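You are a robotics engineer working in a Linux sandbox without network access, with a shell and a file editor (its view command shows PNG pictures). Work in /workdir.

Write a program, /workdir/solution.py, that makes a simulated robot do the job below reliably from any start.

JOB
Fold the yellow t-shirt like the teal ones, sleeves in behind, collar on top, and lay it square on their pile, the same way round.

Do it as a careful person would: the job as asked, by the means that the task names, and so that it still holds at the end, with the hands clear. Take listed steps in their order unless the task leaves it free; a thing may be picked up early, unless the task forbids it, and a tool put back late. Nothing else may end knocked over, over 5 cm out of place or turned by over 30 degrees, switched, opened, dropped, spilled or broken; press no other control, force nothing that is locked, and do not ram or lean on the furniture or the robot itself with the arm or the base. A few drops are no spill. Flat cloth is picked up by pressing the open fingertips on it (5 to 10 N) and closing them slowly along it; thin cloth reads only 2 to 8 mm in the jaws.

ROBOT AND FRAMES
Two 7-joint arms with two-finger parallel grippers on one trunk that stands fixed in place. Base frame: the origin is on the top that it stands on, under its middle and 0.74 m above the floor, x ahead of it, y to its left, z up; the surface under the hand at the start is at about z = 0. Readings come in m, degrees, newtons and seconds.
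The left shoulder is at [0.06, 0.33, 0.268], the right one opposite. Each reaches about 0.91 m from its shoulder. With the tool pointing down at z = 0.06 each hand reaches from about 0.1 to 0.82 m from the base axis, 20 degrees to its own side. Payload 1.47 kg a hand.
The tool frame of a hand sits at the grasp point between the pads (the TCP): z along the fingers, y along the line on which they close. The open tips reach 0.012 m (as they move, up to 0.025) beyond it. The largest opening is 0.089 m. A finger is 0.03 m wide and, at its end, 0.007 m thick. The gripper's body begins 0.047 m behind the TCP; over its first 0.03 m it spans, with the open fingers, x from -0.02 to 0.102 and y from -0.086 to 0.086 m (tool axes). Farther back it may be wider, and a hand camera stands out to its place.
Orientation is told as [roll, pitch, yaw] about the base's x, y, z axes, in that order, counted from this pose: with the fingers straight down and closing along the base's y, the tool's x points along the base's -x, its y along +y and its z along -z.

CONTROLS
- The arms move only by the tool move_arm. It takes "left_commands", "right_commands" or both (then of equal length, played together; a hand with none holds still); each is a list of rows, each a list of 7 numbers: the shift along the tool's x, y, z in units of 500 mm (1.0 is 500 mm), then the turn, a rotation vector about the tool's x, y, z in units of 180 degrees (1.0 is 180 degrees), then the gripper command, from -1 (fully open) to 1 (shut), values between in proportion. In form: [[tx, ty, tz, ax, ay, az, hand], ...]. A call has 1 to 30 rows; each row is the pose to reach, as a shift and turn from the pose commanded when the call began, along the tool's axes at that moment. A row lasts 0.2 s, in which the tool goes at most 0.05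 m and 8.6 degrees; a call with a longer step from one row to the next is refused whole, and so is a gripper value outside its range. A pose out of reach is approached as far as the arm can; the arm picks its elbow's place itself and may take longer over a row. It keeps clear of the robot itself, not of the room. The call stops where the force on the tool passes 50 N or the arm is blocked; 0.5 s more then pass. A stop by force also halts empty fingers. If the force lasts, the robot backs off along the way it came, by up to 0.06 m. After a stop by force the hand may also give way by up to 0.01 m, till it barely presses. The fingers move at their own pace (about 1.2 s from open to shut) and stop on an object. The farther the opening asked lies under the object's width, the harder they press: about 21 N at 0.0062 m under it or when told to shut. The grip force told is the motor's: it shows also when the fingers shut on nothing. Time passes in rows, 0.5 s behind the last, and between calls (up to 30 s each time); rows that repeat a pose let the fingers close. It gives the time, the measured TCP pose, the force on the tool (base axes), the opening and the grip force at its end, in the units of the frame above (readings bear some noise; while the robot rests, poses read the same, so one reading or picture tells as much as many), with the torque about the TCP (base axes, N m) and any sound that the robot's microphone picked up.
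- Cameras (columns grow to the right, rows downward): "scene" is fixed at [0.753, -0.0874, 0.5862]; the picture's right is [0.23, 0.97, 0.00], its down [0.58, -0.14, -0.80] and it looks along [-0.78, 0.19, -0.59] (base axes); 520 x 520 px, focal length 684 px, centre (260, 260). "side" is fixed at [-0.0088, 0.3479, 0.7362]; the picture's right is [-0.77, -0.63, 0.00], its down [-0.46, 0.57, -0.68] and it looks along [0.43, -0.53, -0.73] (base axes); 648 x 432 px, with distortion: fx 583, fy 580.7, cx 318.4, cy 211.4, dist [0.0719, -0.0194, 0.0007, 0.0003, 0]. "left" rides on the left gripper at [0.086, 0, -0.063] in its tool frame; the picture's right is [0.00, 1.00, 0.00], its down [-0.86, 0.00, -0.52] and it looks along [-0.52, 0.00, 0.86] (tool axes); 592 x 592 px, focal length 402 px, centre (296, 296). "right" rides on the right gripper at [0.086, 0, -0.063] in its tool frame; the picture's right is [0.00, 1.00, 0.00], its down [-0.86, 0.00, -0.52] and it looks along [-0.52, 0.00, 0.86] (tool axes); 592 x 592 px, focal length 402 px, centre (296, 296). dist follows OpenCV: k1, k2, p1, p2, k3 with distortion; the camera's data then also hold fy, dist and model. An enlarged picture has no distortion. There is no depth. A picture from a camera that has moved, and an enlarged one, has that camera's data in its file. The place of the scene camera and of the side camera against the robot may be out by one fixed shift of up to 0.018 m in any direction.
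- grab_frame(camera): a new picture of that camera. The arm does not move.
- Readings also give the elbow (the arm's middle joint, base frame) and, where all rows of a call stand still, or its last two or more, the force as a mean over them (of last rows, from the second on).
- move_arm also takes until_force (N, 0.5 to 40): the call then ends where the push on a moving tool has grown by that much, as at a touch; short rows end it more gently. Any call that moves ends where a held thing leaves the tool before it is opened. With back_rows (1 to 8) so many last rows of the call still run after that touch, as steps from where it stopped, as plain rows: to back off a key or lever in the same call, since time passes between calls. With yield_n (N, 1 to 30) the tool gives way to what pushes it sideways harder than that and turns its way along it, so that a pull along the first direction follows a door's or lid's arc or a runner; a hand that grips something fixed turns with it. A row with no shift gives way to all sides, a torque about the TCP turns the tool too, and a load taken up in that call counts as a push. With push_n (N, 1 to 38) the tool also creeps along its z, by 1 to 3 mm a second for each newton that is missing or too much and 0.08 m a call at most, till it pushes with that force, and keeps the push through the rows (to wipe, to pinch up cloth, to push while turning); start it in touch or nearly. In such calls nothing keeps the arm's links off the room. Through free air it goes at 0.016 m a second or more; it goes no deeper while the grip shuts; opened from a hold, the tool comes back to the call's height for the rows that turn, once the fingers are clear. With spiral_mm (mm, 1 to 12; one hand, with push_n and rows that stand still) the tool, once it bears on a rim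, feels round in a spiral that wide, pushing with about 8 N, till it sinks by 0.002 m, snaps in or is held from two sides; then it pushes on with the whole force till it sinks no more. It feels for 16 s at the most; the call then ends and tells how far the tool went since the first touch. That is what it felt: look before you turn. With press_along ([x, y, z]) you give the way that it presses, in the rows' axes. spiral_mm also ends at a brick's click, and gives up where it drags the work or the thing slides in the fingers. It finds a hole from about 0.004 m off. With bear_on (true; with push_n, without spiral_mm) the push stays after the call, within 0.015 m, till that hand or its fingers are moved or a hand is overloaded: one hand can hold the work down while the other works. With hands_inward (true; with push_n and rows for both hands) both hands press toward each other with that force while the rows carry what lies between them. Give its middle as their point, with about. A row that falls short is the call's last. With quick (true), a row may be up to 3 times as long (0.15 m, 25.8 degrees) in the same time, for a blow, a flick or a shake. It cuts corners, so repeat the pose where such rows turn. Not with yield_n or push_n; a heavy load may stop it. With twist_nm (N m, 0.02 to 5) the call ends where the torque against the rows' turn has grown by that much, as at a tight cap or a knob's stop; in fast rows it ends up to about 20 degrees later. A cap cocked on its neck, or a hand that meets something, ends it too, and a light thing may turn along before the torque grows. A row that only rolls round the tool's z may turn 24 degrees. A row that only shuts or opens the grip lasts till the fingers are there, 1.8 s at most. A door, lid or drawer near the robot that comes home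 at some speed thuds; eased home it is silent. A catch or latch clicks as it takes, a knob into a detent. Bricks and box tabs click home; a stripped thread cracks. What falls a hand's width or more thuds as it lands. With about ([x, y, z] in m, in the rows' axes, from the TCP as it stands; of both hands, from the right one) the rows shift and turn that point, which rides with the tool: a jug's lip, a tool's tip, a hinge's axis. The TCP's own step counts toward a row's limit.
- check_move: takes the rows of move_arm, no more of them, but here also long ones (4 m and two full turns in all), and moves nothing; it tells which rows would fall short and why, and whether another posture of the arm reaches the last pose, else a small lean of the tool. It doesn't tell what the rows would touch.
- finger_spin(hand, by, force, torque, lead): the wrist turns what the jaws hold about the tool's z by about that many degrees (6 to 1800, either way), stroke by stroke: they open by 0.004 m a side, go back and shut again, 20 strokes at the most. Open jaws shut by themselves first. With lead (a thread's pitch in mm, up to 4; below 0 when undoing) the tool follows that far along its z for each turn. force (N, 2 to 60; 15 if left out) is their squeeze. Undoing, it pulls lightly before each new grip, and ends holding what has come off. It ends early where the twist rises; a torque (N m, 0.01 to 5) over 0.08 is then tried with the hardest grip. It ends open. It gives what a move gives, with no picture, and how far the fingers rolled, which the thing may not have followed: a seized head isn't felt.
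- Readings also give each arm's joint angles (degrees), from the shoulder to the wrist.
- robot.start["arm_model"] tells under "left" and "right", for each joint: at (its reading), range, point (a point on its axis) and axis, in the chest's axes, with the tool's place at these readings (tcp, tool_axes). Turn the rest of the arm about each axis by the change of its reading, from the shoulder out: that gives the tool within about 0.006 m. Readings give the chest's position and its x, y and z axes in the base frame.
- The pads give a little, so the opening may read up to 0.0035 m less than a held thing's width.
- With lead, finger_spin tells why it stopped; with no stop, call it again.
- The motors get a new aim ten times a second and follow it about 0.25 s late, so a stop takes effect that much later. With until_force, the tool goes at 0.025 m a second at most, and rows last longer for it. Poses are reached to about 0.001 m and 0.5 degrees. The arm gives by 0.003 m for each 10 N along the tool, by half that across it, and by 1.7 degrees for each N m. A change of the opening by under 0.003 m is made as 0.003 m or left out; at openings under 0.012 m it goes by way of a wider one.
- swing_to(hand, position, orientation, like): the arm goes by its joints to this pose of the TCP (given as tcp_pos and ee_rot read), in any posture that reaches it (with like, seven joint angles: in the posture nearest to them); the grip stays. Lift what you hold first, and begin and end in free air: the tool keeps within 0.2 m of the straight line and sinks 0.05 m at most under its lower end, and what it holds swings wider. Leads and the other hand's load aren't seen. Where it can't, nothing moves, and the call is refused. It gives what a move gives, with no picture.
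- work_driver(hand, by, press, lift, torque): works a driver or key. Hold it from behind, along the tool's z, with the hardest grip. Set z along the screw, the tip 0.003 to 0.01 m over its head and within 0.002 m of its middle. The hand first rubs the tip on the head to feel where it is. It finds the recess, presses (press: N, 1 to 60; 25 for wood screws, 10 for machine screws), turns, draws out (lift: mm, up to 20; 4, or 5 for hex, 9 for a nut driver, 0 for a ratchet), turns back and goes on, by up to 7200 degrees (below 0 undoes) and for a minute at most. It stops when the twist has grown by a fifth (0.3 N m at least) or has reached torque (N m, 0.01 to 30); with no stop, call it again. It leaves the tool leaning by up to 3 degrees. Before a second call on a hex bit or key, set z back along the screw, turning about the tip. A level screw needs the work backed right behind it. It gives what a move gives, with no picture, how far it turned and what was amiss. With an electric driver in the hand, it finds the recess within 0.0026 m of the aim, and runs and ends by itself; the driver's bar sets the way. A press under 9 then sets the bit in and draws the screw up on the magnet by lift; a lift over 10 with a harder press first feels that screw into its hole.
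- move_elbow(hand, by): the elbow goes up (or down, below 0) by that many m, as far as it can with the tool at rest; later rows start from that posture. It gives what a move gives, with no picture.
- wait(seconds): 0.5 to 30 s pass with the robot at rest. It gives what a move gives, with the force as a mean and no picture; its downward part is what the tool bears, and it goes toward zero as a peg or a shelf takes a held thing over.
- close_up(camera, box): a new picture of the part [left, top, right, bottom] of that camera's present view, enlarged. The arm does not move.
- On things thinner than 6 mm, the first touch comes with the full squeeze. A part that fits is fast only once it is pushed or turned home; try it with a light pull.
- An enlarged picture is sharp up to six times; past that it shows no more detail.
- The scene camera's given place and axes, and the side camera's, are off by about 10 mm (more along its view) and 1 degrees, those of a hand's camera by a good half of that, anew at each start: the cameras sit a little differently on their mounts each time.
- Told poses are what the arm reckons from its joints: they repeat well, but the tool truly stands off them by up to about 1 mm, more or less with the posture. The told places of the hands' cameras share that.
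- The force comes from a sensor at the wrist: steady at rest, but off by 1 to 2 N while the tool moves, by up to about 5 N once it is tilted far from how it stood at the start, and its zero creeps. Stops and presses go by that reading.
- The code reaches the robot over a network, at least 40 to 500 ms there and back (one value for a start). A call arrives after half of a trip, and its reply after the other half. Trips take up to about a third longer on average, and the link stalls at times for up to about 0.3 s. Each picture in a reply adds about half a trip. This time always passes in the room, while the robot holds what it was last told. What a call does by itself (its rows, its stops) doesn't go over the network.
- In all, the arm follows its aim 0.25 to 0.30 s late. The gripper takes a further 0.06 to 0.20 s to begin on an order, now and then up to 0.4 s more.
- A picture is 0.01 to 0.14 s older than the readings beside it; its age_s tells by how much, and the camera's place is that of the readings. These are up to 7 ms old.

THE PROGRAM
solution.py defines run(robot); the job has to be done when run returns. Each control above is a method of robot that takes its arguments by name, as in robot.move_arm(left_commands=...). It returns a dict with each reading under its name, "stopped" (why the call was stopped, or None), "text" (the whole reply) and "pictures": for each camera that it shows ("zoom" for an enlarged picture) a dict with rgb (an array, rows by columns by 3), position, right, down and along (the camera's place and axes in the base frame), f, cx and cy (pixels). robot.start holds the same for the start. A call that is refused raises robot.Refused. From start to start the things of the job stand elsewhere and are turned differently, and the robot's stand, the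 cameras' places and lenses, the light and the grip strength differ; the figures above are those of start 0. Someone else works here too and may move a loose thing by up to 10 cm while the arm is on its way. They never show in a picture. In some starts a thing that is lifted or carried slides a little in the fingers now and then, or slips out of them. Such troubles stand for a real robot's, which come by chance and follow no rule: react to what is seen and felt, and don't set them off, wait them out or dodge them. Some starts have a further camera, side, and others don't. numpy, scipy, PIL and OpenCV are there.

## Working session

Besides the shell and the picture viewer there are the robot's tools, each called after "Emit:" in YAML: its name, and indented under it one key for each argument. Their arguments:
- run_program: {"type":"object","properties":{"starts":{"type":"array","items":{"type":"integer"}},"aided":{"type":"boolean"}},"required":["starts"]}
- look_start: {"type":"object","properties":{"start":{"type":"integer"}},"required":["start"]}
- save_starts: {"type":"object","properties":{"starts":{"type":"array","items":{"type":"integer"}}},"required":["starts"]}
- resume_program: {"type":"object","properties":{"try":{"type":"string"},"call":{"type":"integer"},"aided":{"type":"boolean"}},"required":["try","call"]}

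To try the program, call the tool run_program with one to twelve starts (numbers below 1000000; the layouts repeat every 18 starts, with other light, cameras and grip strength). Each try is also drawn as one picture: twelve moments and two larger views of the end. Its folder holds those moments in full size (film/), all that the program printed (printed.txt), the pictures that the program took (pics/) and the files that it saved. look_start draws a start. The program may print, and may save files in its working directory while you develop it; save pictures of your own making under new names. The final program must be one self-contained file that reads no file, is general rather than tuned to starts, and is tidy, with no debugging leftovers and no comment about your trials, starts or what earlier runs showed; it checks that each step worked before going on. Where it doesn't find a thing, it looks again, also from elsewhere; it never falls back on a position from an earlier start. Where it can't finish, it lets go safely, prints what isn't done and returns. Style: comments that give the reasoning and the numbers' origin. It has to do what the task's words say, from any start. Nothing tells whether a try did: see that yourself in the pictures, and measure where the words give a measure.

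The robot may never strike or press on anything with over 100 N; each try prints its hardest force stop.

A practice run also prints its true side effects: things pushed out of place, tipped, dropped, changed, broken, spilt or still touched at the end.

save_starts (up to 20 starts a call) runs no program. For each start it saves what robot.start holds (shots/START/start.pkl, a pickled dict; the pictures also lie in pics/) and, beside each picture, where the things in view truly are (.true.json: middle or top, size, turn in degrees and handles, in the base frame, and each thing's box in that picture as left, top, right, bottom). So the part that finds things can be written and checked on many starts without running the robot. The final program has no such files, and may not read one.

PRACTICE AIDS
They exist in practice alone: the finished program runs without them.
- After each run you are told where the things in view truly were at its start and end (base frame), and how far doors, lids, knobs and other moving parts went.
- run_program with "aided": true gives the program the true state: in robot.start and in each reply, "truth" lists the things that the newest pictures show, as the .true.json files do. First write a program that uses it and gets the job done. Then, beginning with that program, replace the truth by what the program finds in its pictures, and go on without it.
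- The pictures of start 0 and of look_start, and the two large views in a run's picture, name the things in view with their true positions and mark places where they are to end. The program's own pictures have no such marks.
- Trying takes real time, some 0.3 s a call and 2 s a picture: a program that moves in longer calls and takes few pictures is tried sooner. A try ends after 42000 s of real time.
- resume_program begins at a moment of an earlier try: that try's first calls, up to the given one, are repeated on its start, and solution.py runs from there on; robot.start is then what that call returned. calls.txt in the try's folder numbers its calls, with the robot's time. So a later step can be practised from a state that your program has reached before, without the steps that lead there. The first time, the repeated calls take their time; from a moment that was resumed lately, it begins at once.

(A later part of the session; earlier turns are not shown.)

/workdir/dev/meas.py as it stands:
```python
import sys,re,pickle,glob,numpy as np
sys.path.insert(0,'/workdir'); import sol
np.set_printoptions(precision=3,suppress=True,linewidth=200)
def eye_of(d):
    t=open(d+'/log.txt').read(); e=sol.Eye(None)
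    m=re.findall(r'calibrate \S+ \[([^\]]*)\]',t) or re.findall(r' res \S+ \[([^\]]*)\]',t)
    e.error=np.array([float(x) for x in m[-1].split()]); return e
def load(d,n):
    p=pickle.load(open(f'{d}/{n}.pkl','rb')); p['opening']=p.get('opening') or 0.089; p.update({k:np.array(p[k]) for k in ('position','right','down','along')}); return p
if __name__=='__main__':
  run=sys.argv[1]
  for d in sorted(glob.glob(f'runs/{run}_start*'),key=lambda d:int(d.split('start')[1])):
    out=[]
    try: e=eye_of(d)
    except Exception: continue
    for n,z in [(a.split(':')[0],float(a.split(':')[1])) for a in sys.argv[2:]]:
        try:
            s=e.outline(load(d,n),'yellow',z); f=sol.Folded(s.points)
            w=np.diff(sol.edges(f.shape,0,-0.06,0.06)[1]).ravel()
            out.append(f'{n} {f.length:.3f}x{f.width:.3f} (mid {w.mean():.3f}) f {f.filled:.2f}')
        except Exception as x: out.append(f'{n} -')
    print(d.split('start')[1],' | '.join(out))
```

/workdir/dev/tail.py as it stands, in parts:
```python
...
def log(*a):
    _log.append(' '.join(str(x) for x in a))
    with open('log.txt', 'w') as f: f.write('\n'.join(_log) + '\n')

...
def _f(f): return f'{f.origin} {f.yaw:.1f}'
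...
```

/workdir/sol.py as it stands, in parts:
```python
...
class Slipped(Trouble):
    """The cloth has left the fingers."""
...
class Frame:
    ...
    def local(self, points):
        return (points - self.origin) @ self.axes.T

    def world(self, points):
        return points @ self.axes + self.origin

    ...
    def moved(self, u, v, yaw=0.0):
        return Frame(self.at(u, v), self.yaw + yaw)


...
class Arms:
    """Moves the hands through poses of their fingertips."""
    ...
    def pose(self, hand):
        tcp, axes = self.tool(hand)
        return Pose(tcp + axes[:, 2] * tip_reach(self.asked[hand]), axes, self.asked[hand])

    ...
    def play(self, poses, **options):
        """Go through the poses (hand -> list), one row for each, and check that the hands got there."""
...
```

```bash
cd /workdir; sed -n 796,910p sol.py; echo ------; cat dev/tail.py; ls dev runs | head -150
```

```text
        raise Trouble("the pile could not be found again")

    def lay(self, hang):
        """Set the collar's end down on the pile's, and swing the fold over it down to the far edge."""
        arms, frame, top = self.arms, self.pile.frame, self.pile_top
        upright, near = attitude(frame.yaw - 270), -self.pile.length / 2
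        # From the pile's near edge to the fingers, when the packet lies in the middle; 9 mm keep it taut.
        reach = (self.pile.length + hang - PACKET_BITE) / 2 + 0.009
        # The fingers lean toward the level so that the fold isn't crimped, as far as the arm reaches.
        distance = np.linalg.norm(frame.at(near + reach, 0.0)[:2] - SHOULDER)
        lean = np.interp(distance, [0.405, 0.47], [55, 42])
        # The collar's end hangs a little ahead of the fingers, so they start 1 cm short of the edge.
        way = [Pose(frame.at(u, 0.0, top + hang + 0.05), turn(frame.v, 45) @ upright, 0.0) for u in (0.0, near - 0.01)]
        arms.move(0.03, right=way)
        way = []
        for f in np.linspace(0, 1, 15):
            # The arc starts 3 cm low and sags by 2 cm: slack cloth rolls down instead of sliding.
            angle = f * np.pi / 2
            radius = (hang - 0.03) * (1 - f) + reach * f - 0.02 * np.sin(2 * angle)
            tip = frame.at(near - 0.01 * (1 - f) + radius * np.sin(angle), 0.0, top + PACKET * f + radius * np.cos(angle))
            way.append(Pose(tip, turn(frame.v, 45 + f * (lean - 45)) @ upright, 0.0))
        arms.move(0.025, right=way)
        # Open, and draw the lower finger out from under the fold before rising.
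        tip, axes, _ = arms.pose("right")
        clear = tip + frame.u * 0.04 + UP * 0.02
        arms.move(0.02, right=[Pose(tip, axes, AJAR)] * 3 + [Pose(clear, turn(frame.v, -8) @ axes, AJAR),
                                                             Pose(clear + UP * 0.07, turn(frame.v, -30) @ axes, AJAR)])

    def find_packet(self, place, yaw):
        """The packet near that place, turned about so (or None), and the level on which it lies."""
        # Looking across the table keeps the hand away from the shoulder; take the nearer of the two ways.
        across = self.pile.frame.yaw - 270
        if heading(self.arms.yaw("right")) > across + 120:
            across += 180
        self.go_over(place, self.pile_top + 0.32, across, 22)
        seen = self.find("yellow", self.pile_top + PACKET)
        self.follow_pile(seen.picture)
        level = self.pile_top if depth([seen.points.mean(axis=0)], self.pile.outline())[0] > 0 else 0.0
        return Folded(self.eye.outline(seen.picture, "yellow", level + PACKET).points, yaw), level

    def stack(self):
        """Lay the packet on the pile; take it up again if it was lost or lies off the edges."""
        packet, level, collar_up = Folded(self.points, self.frame.yaw), 0.0, False
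        for attempt in range(TRIES + 1):
            # Hanging evens out a packet somewhat, so only one that is far off is given up.
            if not packet.resembles(self.pile, TOLERANCE + 0.015):
                raise Trouble("the shirt is not folded like the teal ones")
            if collar_up and packet.offset(self.pile) < TOLERANCE - 0.004:
                return
            if attempt == TRIES:
                raise Trouble("the shirt stays off the pile's edges")
            expected = packet.frame
            try:
                hang = self.pick(packet, level, collar_up)
                if hang:
                    expected = None
                    self.carry(hang)
                    expected = self.pile.frame
                    self.lay(hang)
            except Slipped:
                self.arms.let_go({"right": np.zeros(3)})
            tip, axes, _ = self.arms.pose("right")
            packet, level = self.find_packet(*((expected.origin, expected.yaw) if expected else (tip, None)))
            # Where the fold has come down toward the hem side, that side is underneath.
            collar_up = packet.frame.u @ axes[:, 1] < 0

    def smooth(self):
        """Pat the packet flat from the fold to the collar; a stroke would skew it."""
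        frame = self.pile.frame
        # Leaning lifts the camera, so that only the fingertips touch.
        axes = turn(frame.v, 12) @ attitude(frame.yaw - 180)
        for share in (0.37, 0.13, -0.1, -0.32):
            above = Pose(frame.at(share * self.pile.length, 0.0, self.pile_top + 0.055), axes, WIDE)
            # Closer to the shoulder than this, the elbow would have to bend past its limit.
            if np.linalg.norm(above.tip[:2] - SHOULDER) > 0.2:
                self.arms.move(right=[above])
                self.arms.touch("right", self.pile_top, 5)
                self.arms.move(right=[above])

    def inspect(self):
        """Lift the hand clear and judge the result by the job's measure."""
        frame = self.pile.frame
        packet, _ = self.find_packet(frame.origin, frame.yaw)
        if not packet.resembles(self.pile, TOLERANCE):
            raise Trouble(f"the shirt measures {packet.length:.3f} by {packet.width:.3f} m, "
                          f"the pile {self.pile.length:.3f} by {self.pile.width:.3f} m")
        if packet.offset(self.pile) > TOLERANCE:
            raise Trouble(f"an edge of the shirt lies {packet.offset(self.pile):.3f} m from the pile's")


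def run(robot):
    job = Job(robot)
    steps = [("finding the pile", job.find_pile),
             ("measuring the shirt", job.measure),
             ("folding in the left side", lambda: job.fold_side(1)),
             ("folding in the right side", lambda: job.fold_side(-1)),
             ("folding up the hem", job.fold_hem),
             ("laying the shirt on the pile", job.stack),
             ("smoothing it", job.smooth),
             ("leaving it neat and square", job.inspect)]
    for done, (_, step) in enumerate(steps):
        try:
            step()
        except (Trouble, robot.Refused) as trouble:
            job.arms.withdraw()
            print(f"Stopped, as {trouble}. Not done: {', '.join(name for name, _ in steps[done:])}.")
            return
    print("Done: the shirt is folded and lies square on the pile.")
------


# ================================================================ development wrapper
import pickle, time, traceback, os
KEY = {0: (0.101, -0.01), 1: (0.175, 0.005), 2: (0.116, -0.1), 3: (0.091, 0.026), 4: (0.105, -0.083), 5: (0.094, 0.041), 6: (0.137, -0.004), 7: (0.193, 0.022), 8: (0.16, 0.065), 9: (0.105, 0.008), 10: (0.115, -0.068), 11: (0.106, 0.029), 12: (0.081, 0.098), 13: (0.081, -0.023), 14: (0.096, 0.044), 15: (0.117, 0.01), 16: (0.143, 0.024), 17: (0.125, 0.13)}
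np.set_printoptions(precision=4, suppress=True, linewidth=200)
_log = []; K = {}; VAR = {}
def log(*a):
    _log.append(' '.join(str(x) for x in a))
    with open('log.txt', 'w') as f: f.write('\n'.join(_log) + '\n')

class Spy:
    def __init__(s, robot):
        s.r = robot; s.start = robot.start; s.Refused = robot.Refused; s.n = 0; s.truth = {}; s.stage = 'v'; s.op = 0.089; s.note(robot.start)
    def note(s, r):
        t = r.get('truth')
        if r.get('right_opening') is not None: s.op = r['right_opening']
        for x in ((t['things'] if isinstance(t, dict) else t) or []):
            k = x['name']
            if 'teal' in k: k = 'teal_top' if x['centre'][2] > 0.02 else 'teal_low'
            s.truth[k] = x
    def __getattr__(s, name):
        def call(**kw):
            try: r = getattr(s.r, name)(**kw)
            except s.Refused as e: log('REFUSED', name, e); raise
            s.n += 1; s.note(r)
            if name == 'grab_frame':
                k = 0
                while os.path.exists('%s%d.pkl' % (s.stage, k)): k += 1
                nm = '%s%d' % (s.stage, k); p = r['pictures'][kw['camera']]
                pickle.dump(dict(p, opening=s.op), open(nm + '.pkl', 'wb')); cv2.imwrite(nm + '.png', p['rgb'][:, :, ::-1])
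                y = s.truth.get('yellow t-shirt')
                log(s.n, 'PIC', nm, {k: y[k] for k in y if k not in ('name', 'box', 'corners')} if y else '')
            elif name == 'check_move':
                if 'short' in r['text']: log(s.n, '  >> check', r['text'][:150])
            elif 'left_tcp_pos' in r:
                log(s.n, name, 't=%.1f' % r['t'], {k: v for k, v in kw.items() if 'commands' not in k and name != 'swing_to'}, (r.get('stopped') or '')[:90], *[l for l in (r.get('text') or '').split('\n') if 'sound' in l.lower() or 'heard' in l.lower()])
                for h in ('left', 'right'):
                    if h + '_commands' in kw or kw.get('hand') == h:
                        log('     ', h[0], r[h + '_tcp_pos'], r[h + '_ee_rot'], 'F', r[h + '_ft_force'], 'op', r[h + '_opening'], 'j', r[h + '_joint angles'])
            return r
        return call

def staged(cls, name, label, note=None):
    f = getattr(cls, name)
    def g(self, *a, **k):
        spy = (self.arms if hasattr(self, 'arms') else self).robot; old = spy.stage
        if label:
            spy.stage = label + (''.join('+' if x == 1 else '-' for x in a) if name == 'fold_side' else '')
            log('==', name, 'after call', spy.n)
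        try:
            if 'BEFORE' in globals(): BEFORE(self, name, a)
            out = f(self, *a, **k)
            if note: log('  >>', name, note(self, out, *a))
            if 'AFTER' in globals(): AFTER(self, name, a)
        except Exception as e:
            log('  !!', name, repr(e)); raise
        finally: spy.stage = old
        return out
    setattr(cls, name, g)
def _f(f): return f'{f.origin} {f.yaw:.1f}'
def _p(p): return f'{_f(p.frame)} {p.length:.3f}x{p.width:.3f} filled {p.filled:.2f}'
def _edge(j, out, pic):
    e = j.eye.pile_edge(pic, j.pile_top - 0.01)[::3]
    return f'{out} n {len(e)} rough {roughness(gaps(j.pile.frame.local(e), j.pile.shape)) if len(e) else 0:.4f} {_f(j.pile.frame)}'
staged(Job, 'find_pile', 'v', lambda j, o: j.pile_top)
staged(Job, 'measure', 'a', lambda j, o: f'shirt {_f(j.frame)} L {j.shirt.length:.4f} collar {j.shirt.collar:.4f} lop {j.shirt.lopsided:.4f} pile {_p(j.pile)}')
staged(Eye, 'calibrate', None, lambda e, o, *a: f'{o:.4f} {e.error}')
staged(Job, 'fold_side', 'b'); staged(Job, 'fold_hem', 'c', lambda j, o: _p(Folded(j.points, j.frame.yaw)))
staged(Job, 'track', None, lambda j, o, *a: f'{_f(j.frame)} box {j.frame.local(j.points).min(0)} {j.frame.local(j.points).max(0)}')
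staged(Eye, 'mismatch', 'm', lambda e, o, *a: f'{o:.3f}')
staged(Arms, 'pinch', None, lambda s, o, b, *a: f'{o} {[s.opening(h) for h in b]}')
staged(Job, 'pick', 'd', lambda j, o, p, *a: f'{o} {a} op {j.arms.opening("right")}'); staged(Job, 'carry', 'e'); staged(Job, 'lay', 'f', lambda j, o, *a: '')
staged(Job, 'follow_pile', None, _edge)
staged(Job, 'find_packet', 'h', lambda j, o, *a: f'{_p(o[0])} level {o[1]:.3f} offset {o[0].offset(j.pile):.4f}')
staged(Job, 'smooth', 'p'); staged(Job, 'inspect', 'i')
_run = run
def run(robot):
    spy = Spy(robot); t0 = time.time()
    y = spy.truth.get('yellow t-shirt')
    if y:
        key = min(KEY, key=lambda k: np.linalg.norm(np.array(y['neck'][:2]) - KEY[k]))
        K.update(VAR.get(key, {})); globals().update({k: v for k, v in K.items() if k.isupper()}); log('layout', key, VAR.get(key, {})); log(spy.truth.get('teal_top')); log(y)
    try: _run(spy)
    except Exception:
        log(traceback.format_exc()); print(traceback.format_exc()[-300:])
    log('wall', time.time() - t0)
dev:
e1.py
e2.py
e3.py
edg.py
fake.py
fp.py
lib.py
lib2.py
meas.py
sol_006.py
sol_007.py
sol_011.py
tail.py
vis.py
x5.py
x6.py
x8.py
x9.py

runs:
002_start0
003_start12
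003_start13
003_start17
003_start2
003_start7
004_start0
004_start1
004_start11
004_start15
004_start16
004_start17
004_start2
004_start4
004_start6
004_start7
004_start8
004_start9
005_start0
005_start1
005_start11
005_start15
005_start17
005_start2
005_start3
005_start4
005_start6
005_start7
005_start8
005_start9
006_start0
006_start1
006_start10
006_start12
006_start15
006_start17
006_start2
006_start3
006_start4
006_start7
006_start8
006_start9
007_start18
007_start19
007_start22
007_start23
007_start24
007_start28
007_start29
007_start30
007_start31
007_start32
007_start34
007_start35
008_start11
008_start13
008_start17
009_start1
009_start10
009_start11
009_start12
009_start13
009_start14
009_start16
009_start17
009_start2
009_start4
009_start5
009_start6
010_start13
010_start3
011_start36
011_start38
011_start39
011_start41
011_start43
011_start44
011_start45
011_start49
011_start50
011_start51
011_start53
011_start67
```

```bash
cd /workdir; ls runs/011_start43 runs/011_start43/film; cat runs/011_start43/printed.txt; cat last.py; cat dev/x9.py; tail -40 runs/011_start43/log.txt | cut -c1-220
```

```text
runs/011_start43:
a0.pkl
a0.png
a1.pkl
a1.png
a2.pkl
a2.png
a3.pkl
a3.png
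b+0.pkl
b+0.png
b-0.pkl
b-0.png
c0.pkl
c0.png
calls.txt
e0.pkl
e0.png
film
film.png
h0.pkl
h0.png
h1.pkl
h1.png
hz.pkl
log.txt
m0.pkl
m0.png
m1.pkl
m1.png
m2.pkl
m2.png
m3.pkl
m3.png
pics
printed.txt
solution.py
v0.pkl
v0.png
v1.pkl
v1.png

runs/011_start43/film:
00_0s.png
01_12s.png
02_26s.png
03_33s.png
04_47s.png
05_61s.png
06_73s.png
07_87s.png
08_100s.png
09_107s.png
10_123s.png
11_136s.png
Done: the shirt is folded and lies square on the pile.
import sys,glob,os,re,subprocess,shutil
# copies the last h picture of each try to hz.pkl, and prints a summary line for each
run=sys.argv[1]
for d in sorted(glob.glob(f'runs/{run}_start*'),key=lambda d:int(d.split('start')[1])):
    hs=sorted(f for f in glob.glob(d+'/h[0-9].pkl'))
    if hs: shutil.copy(hs[-1],d+'/hz.pkl')
    t=open(d+'/log.txt').read(); out=[]
    for l in t.split('\n'):
        if m:=re.match(r'  >> (fold_hem|find_packet) \[.*\] \S+ (\S+) filled (\S+)(?: level \S+ offset (\S+))?',l): out.append(f"{m[1][0:6:5]} {m[2]} {m[3]} {m[4] or ''}")
        elif m:=re.match(r'  >> pick (\S+) .* op (\S+)',l): out.append(f'pick {m[1][:5]} op {m[2]}')
        elif re.match(r'  >> pinch False|  !!|REF|\d+ +>> check',l): out.append(l.strip()[:70])
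        elif m:=re.match(r'layout \d+ (.*)',l): out.append(m[1])
    print(d.split('start')[1],' | '.join(out))
VAR = {13: {}, 11: {}, 17: {}, 1: {}, 16: {}, 6: {},
       12: dict(PACKET_BITE=0.05), 10: dict(PACKET_BITE=0.05), 4: dict(PACKET_BITE=0.05),
       5: dict(PACKET_BITE=0.026), 14: dict(PACKET_BITE=0.026), 2: dict(PACKET_BITE=0.026)}
56 move_arm t=112.1 {} 
      l [0.3798, 0.3397, 0.2241] [0.0, 0.0, 179.8] F [0.0, -0.3, 0.3] op 0.0297 j [6.6, -29.6, -7.4, 145.0, -4.0, 64.5, 1.7]
      r [0.3597, -0.3173, 0.2698] [0.0, 22.1, 108.6] F [-0.4, -0.1, -0.2] op 0.0888 j [17.6, -37.6, 0.9, 145.3, -22.5, 73.5, 96.5]
57 PIC h0 
  >> follow_pile False n 0 rough 0.0000 [ 0.3774 -0.3696] 18.5
  >> find_packet [ 0.3693 -0.3734] 18.3 0.204x0.169 filled 0.84 level 0.041 offset 0.0161
== smooth after call 57
58 move_arm t=115.3 {} 
      r [0.4463, -0.3459, 0.1079] [0.0, -12.3, -161.3] F [-0.1, -0.1, 0.0] op 0.0888 j [31.4, 3.7, -32.0, 133.0, -2.6, 55.5, -17.7]
59 move_arm t=118.2 {'until_force': 5} stopped in row 12 (right hand): the force on the tool changed by as much as was asked; the
      r [0.4475, -0.3458, 0.064] [0.0, -12.1, -161.4] F [1.0, 0.5, 2.3] op 0.0888 j [33.8, 10.4, -34.4, 134.9, 2.5, 47.9, -21.2]
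60 move_arm t=119.0 {} 
      r [0.4446, -0.3463, 0.1061] [0.1, -12.1, -161.4] F [0.2, 0.2, 0.0] op 0.0888 j [34.6, 3.5, -35.2, 133.7, -2.5, 54.8, -17.7]
61 move_arm t=119.9 {} 
      r [0.4034, -0.3615, 0.1074] [-0.2, -11.9, -161.7] F [-0.2, 0.0, -0.6] op 0.0888 j [33.1, -5.5, -36.0, 141.9, -8.9, 54.2, -14.7]
62 move_arm t=122.6 {'until_force': 5} stopped in row 11 (right hand): the force on the tool changed by as much as was asked; the
      r [0.4041, -0.3612, 0.0649] [-0.2, -12.0, -161.6] F [0.3, 0.0, 1.9] op 0.0888 j [32.8, 2.1, -35.8, 143.7, -4.1, 46.0, -18.3]
63 move_arm t=123.4 {} 
      r [0.4028, -0.3615, 0.1062] [0.0, -11.9, -161.7] F [0.0, -0.1, 0.2] op 0.0888 j [32.4, -5.4, -35.2, 142.1, -9.1, 53.9, -14.5]
64 move_arm t=124.2 {} 
      r [0.3614, -0.3741, 0.1079] [0.0, -11.9, -161.3] F [0.2, 0.3, -0.4] op 0.0888 j [29.3, -14.9, -34.7, 149.7, -15.9, 54.9, -11.8]
65 move_arm t=127.1 {'until_force': 5} stopped in row 12 (right hand): the force on the tool changed by as much as was asked; the
      r [0.3623, -0.3741, 0.065] [0.1, -12.0, -161.4] F [-0.3, 0.3, 3.2] op 0.0893 j [30.0, -6.6, -36.2, 151.9, -12.5, 45.2, -14.5]
66 move_arm t=128.0 {} 
      r [0.3611, -0.3753, 0.1079] [0.0, -12.0, -161.4] F [0.0, -0.1, -0.5] op 0.0888 j [28.5, -14.7, -34.1, 149.7, -15.7, 54.9, -12.1]
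67 move_arm t=128.8 {} 
      r [0.323, -0.3873, 0.107] [0.0, -11.9, -161.3] F [-0.1, 0.1, -0.4] op 0.0888 j [24.2, -23.4, -33.4, 156.4, -21.2, 56.6, -10.7]
68 move_arm t=131.5 {'until_force': 5} stopped in row 11 (right hand): the force on the tool changed by as much as was asked; the
      r [0.3235, -0.3878, 0.0646] [0.1, -11.9, -161.3] F [0.4, 0.3, 2.6] op 0.0888 j [25.1, -14.9, -35.7, 158.8, -20.0, 45.9, -12.0]
69 move_arm t=132.4 {} 
      r [0.3211, -0.3876, 0.1066] [-0.3, -12.1, -161.7] F [-0.2, 0.0, -0.1] op 0.0888 j [23.4, -23.2, -33.0, 156.4, -20.6, 56.7, -11.1]
== inspect after call 69
== find_packet after call 69
70 move_arm t=135.4 {} 
      l [0.3799, 0.3398, 0.224] [0.0, 0.0, 179.8] F [0.1, -0.3, 0.1] op 0.0297 j [6.5, -29.6, -7.4, 145.0, -4.1, 64.5, 1.6]
      r [0.3604, -0.3159, 0.2699] [0.0, 22.2, 108.3] F [-0.5, 0.0, -0.5] op 0.0888 j [5.2, -38.2, 11.1, 145.6, -16.2, 71.1, 90.8]
71 PIC h1 
  >> follow_pile False n 0 rough 0.0000 [ 0.3774 -0.3696] 18.5
  >> find_packet [ 0.3703 -0.3725] 17.6 0.205x0.166 filled 0.87 level 0.041 offset 0.0162
wall 3078.6976821422577
```

```bash
cd /workdir; cat dev/edg.py; python3 dev/edg.py 011; python3 last.py 011; COLS=6 RES=0.001 python3 stages.py 011 hz
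```

```text
import sys; sys.path.insert(0,'dev')
from meas import *
from sol import *
run=sys.argv[1]
for d in sorted(glob.glob(f'runs/{run}_start*'),key=lambda d:int(d.split('start')[1])):
    try: e=eye_of(d); p=load(d,'hz')
    except Exception: continue
    P=Folded(e.outline(load(d,'v1'),'teal',0.03).points); F=Folded(e.outline(p,'yellow',0.053).points,P.frame.yaw)
    S=P.frame.local(F.outline())
    def m(x): 
        a=edges(x,1,-0.05,0.05)[1]; b=edges(x,0,-0.05,0.06)[1]
        return np.array([x[:,0].min(),a[:,0].mean(),a[:,1].mean(),x[:,0].max(),x[:,1].min(),b[:,0].mean(),b[:,1].mean(),x[:,1].max()])
    print(d.split('start')[1],f'{F.length:.3f}x{F.width:.3f} f {F.filled:.2f} yaw {wrapped(F.frame.yaw-P.frame.yaw):5.1f}','tips,neck,fold,foldmax,rmax,r,l,lmax mm',np.round((m(S)-m(P.shape))*1000).astype(int))
36 0.208x0.166 f 0.89 yaw  -0.3 tips,neck,fold,foldmax,rmax,r,l,lmax mm [-10  -2   7   8  -2  -3  -8  -8]
38 0.199x0.168 f 0.89 yaw   4.7 tips,neck,fold,foldmax,rmax,r,l,lmax mm [-7  3  4  4 -5 -5 -7 -2]
39 0.202x0.167 f 0.88 yaw  -4.7 tips,neck,fold,foldmax,rmax,r,l,lmax mm [-14  -5  -1   0   0   3  -2   0]
41 0.200x0.169 f 0.90 yaw   2.8 tips,neck,fold,foldmax,rmax,r,l,lmax mm [-3  3  5  4 -2 -3 -5 -3]
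43 0.205x0.166 f 0.87 yaw  -0.9 tips,neck,fold,foldmax,rmax,r,l,lmax mm [-16  -9  -1   0   1   1  -3  -2]
44 0.200x0.167 f 0.91 yaw  -2.1 tips,neck,fold,foldmax,rmax,r,l,lmax mm [-5 -2  6  7  2  2 -2 -1]
45 0.203x0.169 f 0.89 yaw   1.7 tips,neck,fold,foldmax,rmax,r,l,lmax mm [-2  4  7  8  4  2 -3  0]
49 0.201x0.166 f 0.90 yaw   1.1 tips,neck,fold,foldmax,rmax,r,l,lmax mm [-8 -7  0  1 -1 -2 -7 -6]
50 0.203x0.166 f 0.91 yaw  -1.8 tips,neck,fold,foldmax,rmax,r,l,lmax mm [-3  2  9 11  3  2 -2 -2]
51 0.201x0.166 f 0.90 yaw   2.9 tips,neck,fold,foldmax,rmax,r,l,lmax mm [-1  0  6  8  3  1 -5 -3]
53 0.205x0.168 f 0.91 yaw  -0.7 tips,neck,fold,foldmax,rmax,r,l,lmax mm [-7 -4  6  6  1 -1 -3 -4]
67 0.200x0.167 f 0.89 yaw   0.5 tips,neck,fold,foldmax,rmax,r,l,lmax mm [-10  -7  -1  -1   4   3  -2  -1]
36 fh 0.201x0.177 0.87  | pick 0.147 op 0.0084 | fp 0.209x0.168 0.87 0.0111 | fp 0.208x0.166 0.89 0.0105
38 fh 0.191x0.176 0.88  | pick 0.137 op 0.0093 | fp 0.199x0.171 0.85 0.0086 | fp 0.199x0.169 0.89 0.0075
39 fh 0.198x0.178 0.86  | pick 0.142 op 0.0089 | fp 0.204x0.169 0.85 0.0160 | fp 0.204x0.169 0.88 0.0147
41 fh 0.200x0.179 0.88  | pick 0.146 op 0.0083 | fp 0.202x0.169 0.89 0.0054 | fp 0.200x0.169 0.90 0.0041
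43 fh 0.193x0.179 0.86  | pick 0.140 op 0.0092 | fp 0.204x0.169 0.84 0.0161 | fp 0.205x0.166 0.87 0.0162
44 fh 0.197x0.176 0.88  | pick 0.142 op 0.0088 | fp 0.199x0.169 0.89 0.0064 | fp 0.201x0.168 0.91 0.0078
45 fh 0.201x0.181 0.88  | pick 0.148 op 0.0088 | fp 0.208x0.173 0.85 0.0093 | fp 0.203x0.170 0.89 0.0085
49 fh 0.192x0.177 0.90  | pick 0.140 op 0.0088 | fp 0.202x0.172 0.86 0.0111 | fp 0.202x0.167 0.90 0.0084
50 fh 0.201x0.177 0.88  | pick 0.147 op 0.0092 | fp 0.205x0.169 0.88 0.0122 | fp 0.203x0.166 0.91 0.0108
51 fh 0.194x0.182 0.89  | pick 0.143 op 0.0084 | fp 0.205x0.169 0.86 0.0081 | fp 0.202x0.166 0.90 0.0079
53 fh 0.198x0.176 0.89  | pick 0.145 op 0.0084 | fp 0.204x0.168 0.90 0.0084 | fp 0.205x0.168 0.91 0.0071
67 fh 0.193x0.175 0.90  | pick 0.142 op 0.0087 | fp 0.201x0.167 0.87 0.0123 | fp 0.200x0.167 0.89 0.0098
```

View /workdir/view/a.png

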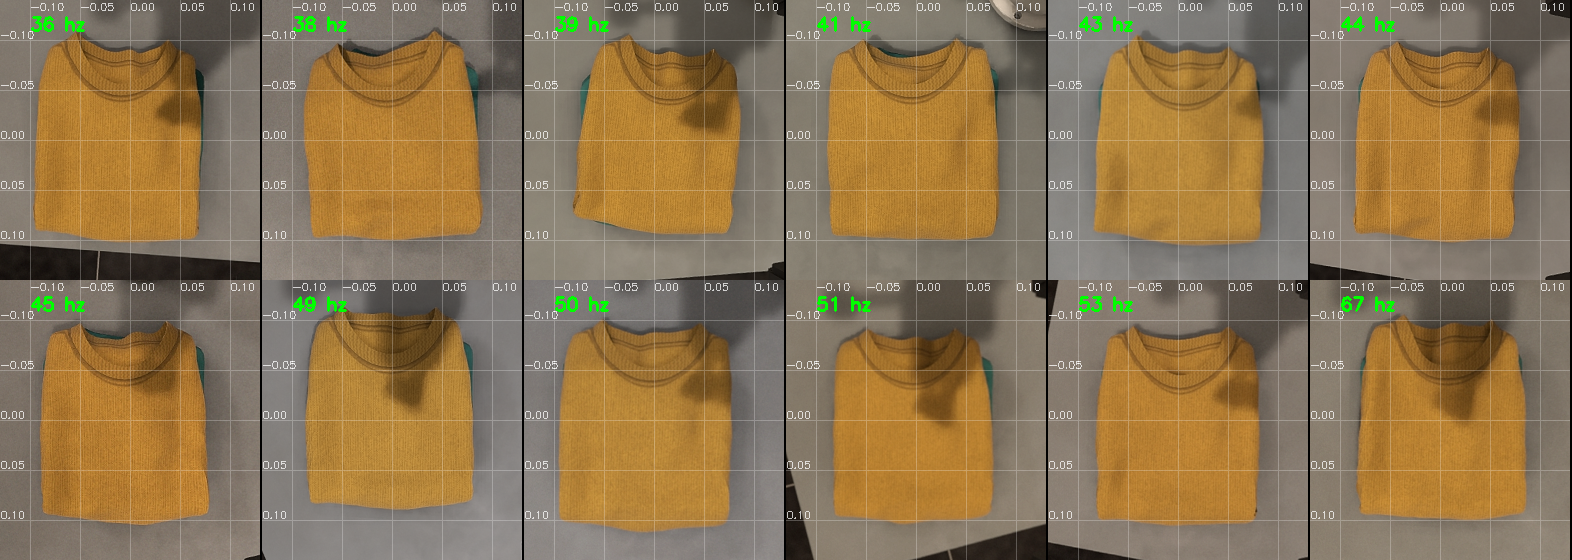

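```bash
cd /workdir; cat > dev/x10.py <<'EOF'
VAR = {
 1: dict(fault='shift', when=('fold_side', (1,)), d=(0.06, 0.05, 8)),
 4: dict(fault='shift', when=('fold_side', (-1,)), d=(0.04, 0.07, -10)),
 6: dict(fault='shift', when=('fold_hem', ()), d=(0.05, -0.06, 10)),
 10: dict(fault='shift', when=('pick', None), d=(0.06, -0.05, 10)),
 11: dict(fault='pile', d=(0.07, 0.06, 10)),
 12: dict(fault='pile', d=(-0.06, -0.07, -12)),
 16: dict(fault='arch', when='b+', hand='right', row=6),
 0: dict(fault='arch', when='b-', hand='right', row=4),
 2: dict(fault='arch', when='c', hand='left', row=6),
 3: dict(fault='droppick'),
 5: dict(fault='dropcarry'),
 7: dict(fault='offlay', d=(0.02, 0.03, 0)),
}
def BEFORE(self, name, a):
    f = K.get('fault')
    if K.get('done'): return
    if f == 'shift' and name == K['when'][0] and K['when'][1] in (None, a):
        K['done'] = 1; du, dv, dy = K['d']
        if name == 'pick':
            a[0].frame = a[0].frame.moved(du, dv, dy)
        else:
            new = self.frame.moved(du, dv, dy)
            self.points = new.world(self.frame.local(self.points)); self.frame = new
        log('  !! injected', K)
    if f == 'pile' and name == 'carry':
        K['done'] = 1; log('  !! injected; pile was', _f(self.pile.frame)); self.pile.frame = self.pile.frame.moved(*K['d'])
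    if f == 'offlay' and name == 'lay':
        K['done'] = 1; K['pile'] = self.pile.frame; self.pile.frame = self.pile.frame.moved(*K['d']); log('  !! injected')
    if f == 'dropcarry' and name == 'lay':
        K['done'] = 1; p = self.arms.pose('right'); log('  !! injected')
        self.arms.move(right=[p._replace(opening=0.03)] * 4); self.arms.move(right=[p] * 3)
        raise Slipped('injected')
def AFTER(self, name, a):
    if name == 'lay' and 'pile' in K: self.pile.frame = K.pop('pile')
_arch = Arms.arch
def arch(self, ends, count):
    if K.get('fault') == 'arch' and self.robot.stage == K['when'] and not K.get('done'):
        K['done'] = 1; play = self.play; log('  !! injected')
        def faulty(poses, **o):
            del self.play
            n = K['row']
            with suppress(Slipped): play({h: p[:n] + [p[n - 1]._replace(opening=0.025 if h == K['hand'] else 0.0)] * 4 + [p[n - 1]] * 2 for h, p in poses.items()})
            raise Slipped('injected')
        self.play = faulty
    return _arch(self, ends, count)
Arms.arch = arch
_move = Arms.move
def move(self, step=0.047, **ways):
    if K.get('fault') == 'droppick' and self.robot.stage == 'd' and step == 0.03 and not K.get('done'):
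        K['done'] = 1; p = ways['right'][0]; log('  !! injected')
        _move(self, step, right=[p] + [p._replace(opening=0.03)] * 4); _move(self, step, right=[p] * 3)
        raise Slipped('injected')
    return _move(self, step, **ways)
Arms.move = move
EOF
cat sol.py dev/tail.py dev/x10.py > solution.py; cat dev/fake.py | head -70; python3 dev/fake.py 1 16 3 2>&1 | tail -20
```

```text
"""A kinematic stand-in for the robot: checks row limits and catches slips in the code."""
import pickle, json, glob, sys, os, numpy as np, importlib.util, tempfile, cv2
from scipy.spatial.transform import Rotation as Rot
R0 = np.diag([-1., 1., -1.])
HALF = [(0, 0), (-0.004, 0.025), (-0.015, 0.05), (0.012, 0.15), (0.088, 0.238), (0.168, 0.188), (0.15, 0.15), (0.385, 0.15)]
STRIP = [(0, 0), (-0.004, 0.025), (-0.015, 0.05), (-0.005, 0.087), (0.385, 0.087)]
PACK = [(0, 0), (-0.004, 0.025), (-0.015, 0.05), (-0.005, 0.085), (0.178, 0.085)]
TEAL = [(-0.086, 0), (-0.088, 0.025), (-0.095, 0.05), (-0.088, 0.083), (0.095, 0.083)]
def both(a, b): return np.array(list(a) + [(u, -v) for u, v in b[::-1]])
def fk(m, q):
    R, p = np.eye(3), np.zeros(3); J = []
    for a, pt, at, x in zip(m['axis'], m['point'], m['at'], q):
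        ax = R @ a; o = R @ pt + p; J.append((ax, o))
        D = Rot.from_rotvec(ax * np.radians(x - at)).as_matrix(); R = D @ R; p = D @ (p - o) + o
    t = R @ m['tcp'] + p
    return t + [0, 0, 0.2678], R @ np.array(m['tool_axes']).T, np.array([[*np.cross(ax, t - o), *(0.3 * ax)] for ax, o in J]).T
def ik(m, q, p, R, like=None):
    q = np.array(q, float); lo, hi = np.array(m['range']).T
    for i in range(60 if like is not None else 12):
        t, A, J = fk(m, q); e = np.concatenate([p - t, 0.3 * Rot.from_matrix(R @ A.T).as_rotvec()])
        Ji = J.T @ np.linalg.inv(J @ J.T + 1e-5 * np.eye(6)); d = Ji @ e
        if like is not None and i < 45: d += 0.3 * (np.eye(7) - Ji @ J) @ np.radians(np.array(like) - q)
        q = np.clip(q + np.degrees(d) / max(1, np.abs(d).max() / 0.3), lo, hi)
        if like is None and np.linalg.norm(e) < 2e-4: break
    return q, np.linalg.norm(e)
class Fake:
    class Refused(Exception): pass
    def __init__(s, n):
        s.start = pickle.load(open(f'/workdir/shots/{n}/start.pkl', 'rb')); th = {}
        for f in glob.glob(f'/workdir/shots/{n}/pics/*.true.json'):
            for t in json.load(open(f))['things']: th[t['name'] + str(t['centre'])] = t
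        s.start['truth'] = s.truth = list(th.values()); s.st = {k: v for k, v in s.start.items() if k != 'pictures'}
        s.told = set(); s.pinches = 0; s.held = False; s.laid = False
        s.start['pictures']['right'] = s.grab_frame('right')['pictures']['right']
    def move_arm(s, left_commands=None, right_commands=None, **kw):
        s.st = dict(s.st)
        if left_commands and right_commands: assert len(left_commands) == len(right_commands)
        if 'push_n' in kw: s.pinches += 1; s.held = s.pinches >= 4
        for h, rows in (('left', left_commands), ('right', right_commands)):
            if not rows: continue
            assert 1 <= len(rows) <= 30
            prev = np.zeros(7)
            for r in np.array(rows):
                assert np.linalg.norm(r[:3] - prev[:3]) * .5 <= 0.05 * (3 if kw.get('quick') else 1) + 1e-9, ('step', h, r, prev)
                d = (Rot.from_rotvec(prev[3:6] * np.pi).inv() * Rot.from_rotvec(r[3:6] * np.pi)).as_rotvec(degrees=True)
                assert np.linalg.norm(d) <= (25.8 if kw.get('quick') else 24 if np.allclose(r[:3], prev[:3]) and np.allclose(d[:2], 0) else 8.6), ('turn', h, d)
                assert abs(r[6]) <= 1; prev = r
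                R = Rot.from_euler('xyz', s.st[h + '_ee_rot'], degrees=True).as_matrix() @ R0
                s.track(h, np.array(s.st[h + '_tcp_pos']) + R @ r[:3] * .5, R @ Rot.from_rotvec(r[3:6] * np.pi).as_matrix())
            R = Rot.from_euler('xyz', s.st[h + '_ee_rot'], degrees=True).as_matrix() @ R0
            p = np.array(s.st[h + '_tcp_pos']) + R @ r[:3] * .5
            if 'until_force' in kw and p[1] < -0.28: p[2] = max(p[2], 0.063)
            s.st[h + '_tcp_pos'] = p.round(4).tolist()
            s.st[h + '_ee_rot'] = Rot.from_matrix(R @ Rot.from_rotvec(r[3:6] * np.pi).as_matrix() @ R0).as_euler('xyz', degrees=True).round(1).tolist()
            s.st[h + '_opening'] = max(0.009 if s.held else 0.004, (1 - r[6]) * 0.0445)
            if h == 'right' and s.held and s.st[h + '_opening'] > 0.02: s.held = False; s.laid = True
        s.st['t'] += len(left_commands or right_commands) * .2 + .7
        s.st['stopped'] = 'touch' if 'until_force' in kw else None
        return s.st
    def track(s, h, p, R, like=None):
        q0 = list(s.st[h + '_joint angles'] if like is None else like)
        if like is None: q0[0] += q0[2] * 0.5; q0[2] *= 0.5
        q, e = ik(s.start['arm_model'][h], q0, p, R, like)
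        s.st[h + '_joint angles'] = q.round(1).tolist(); key = (h, round(s.st['t']))
        if (e > 0.003 or q[3] > 174 or q[3] < 45 or abs(q[6]) > 168 or q[1] < -65) and key not in s.told:
            s.told.add(key); print('   ', key, 'pinches', s.pinches, 'err %.3f' % e, p.round(3), q.round(0))
    def swing_to(s, hand, position, orientation, like=None):
        s.st = dict(s.st); s.track(hand, np.array(position), Rot.from_euler('xyz', orientation, degrees=True).as_matrix() @ R0, like)
        s.st[hand + '_tcp_pos'] = list(position); s.st[hand + '_ee_rot'] = list(orientation); s.st['t'] += 3; s.st['stopped'] = None
        return s.st
Done: the shirt is folded and lies square on the pile.
1 ok, t = 151.8 /tmp/tmprv_wifie
Done: the shirt is folded and lies square on the pile.
16 ok, t = 143.1 /tmp/tmparpz7nna
Done: the shirt is folded and lies square on the pile.
3 ok, t = 162.2 /tmp/tmpybt1k50c
```

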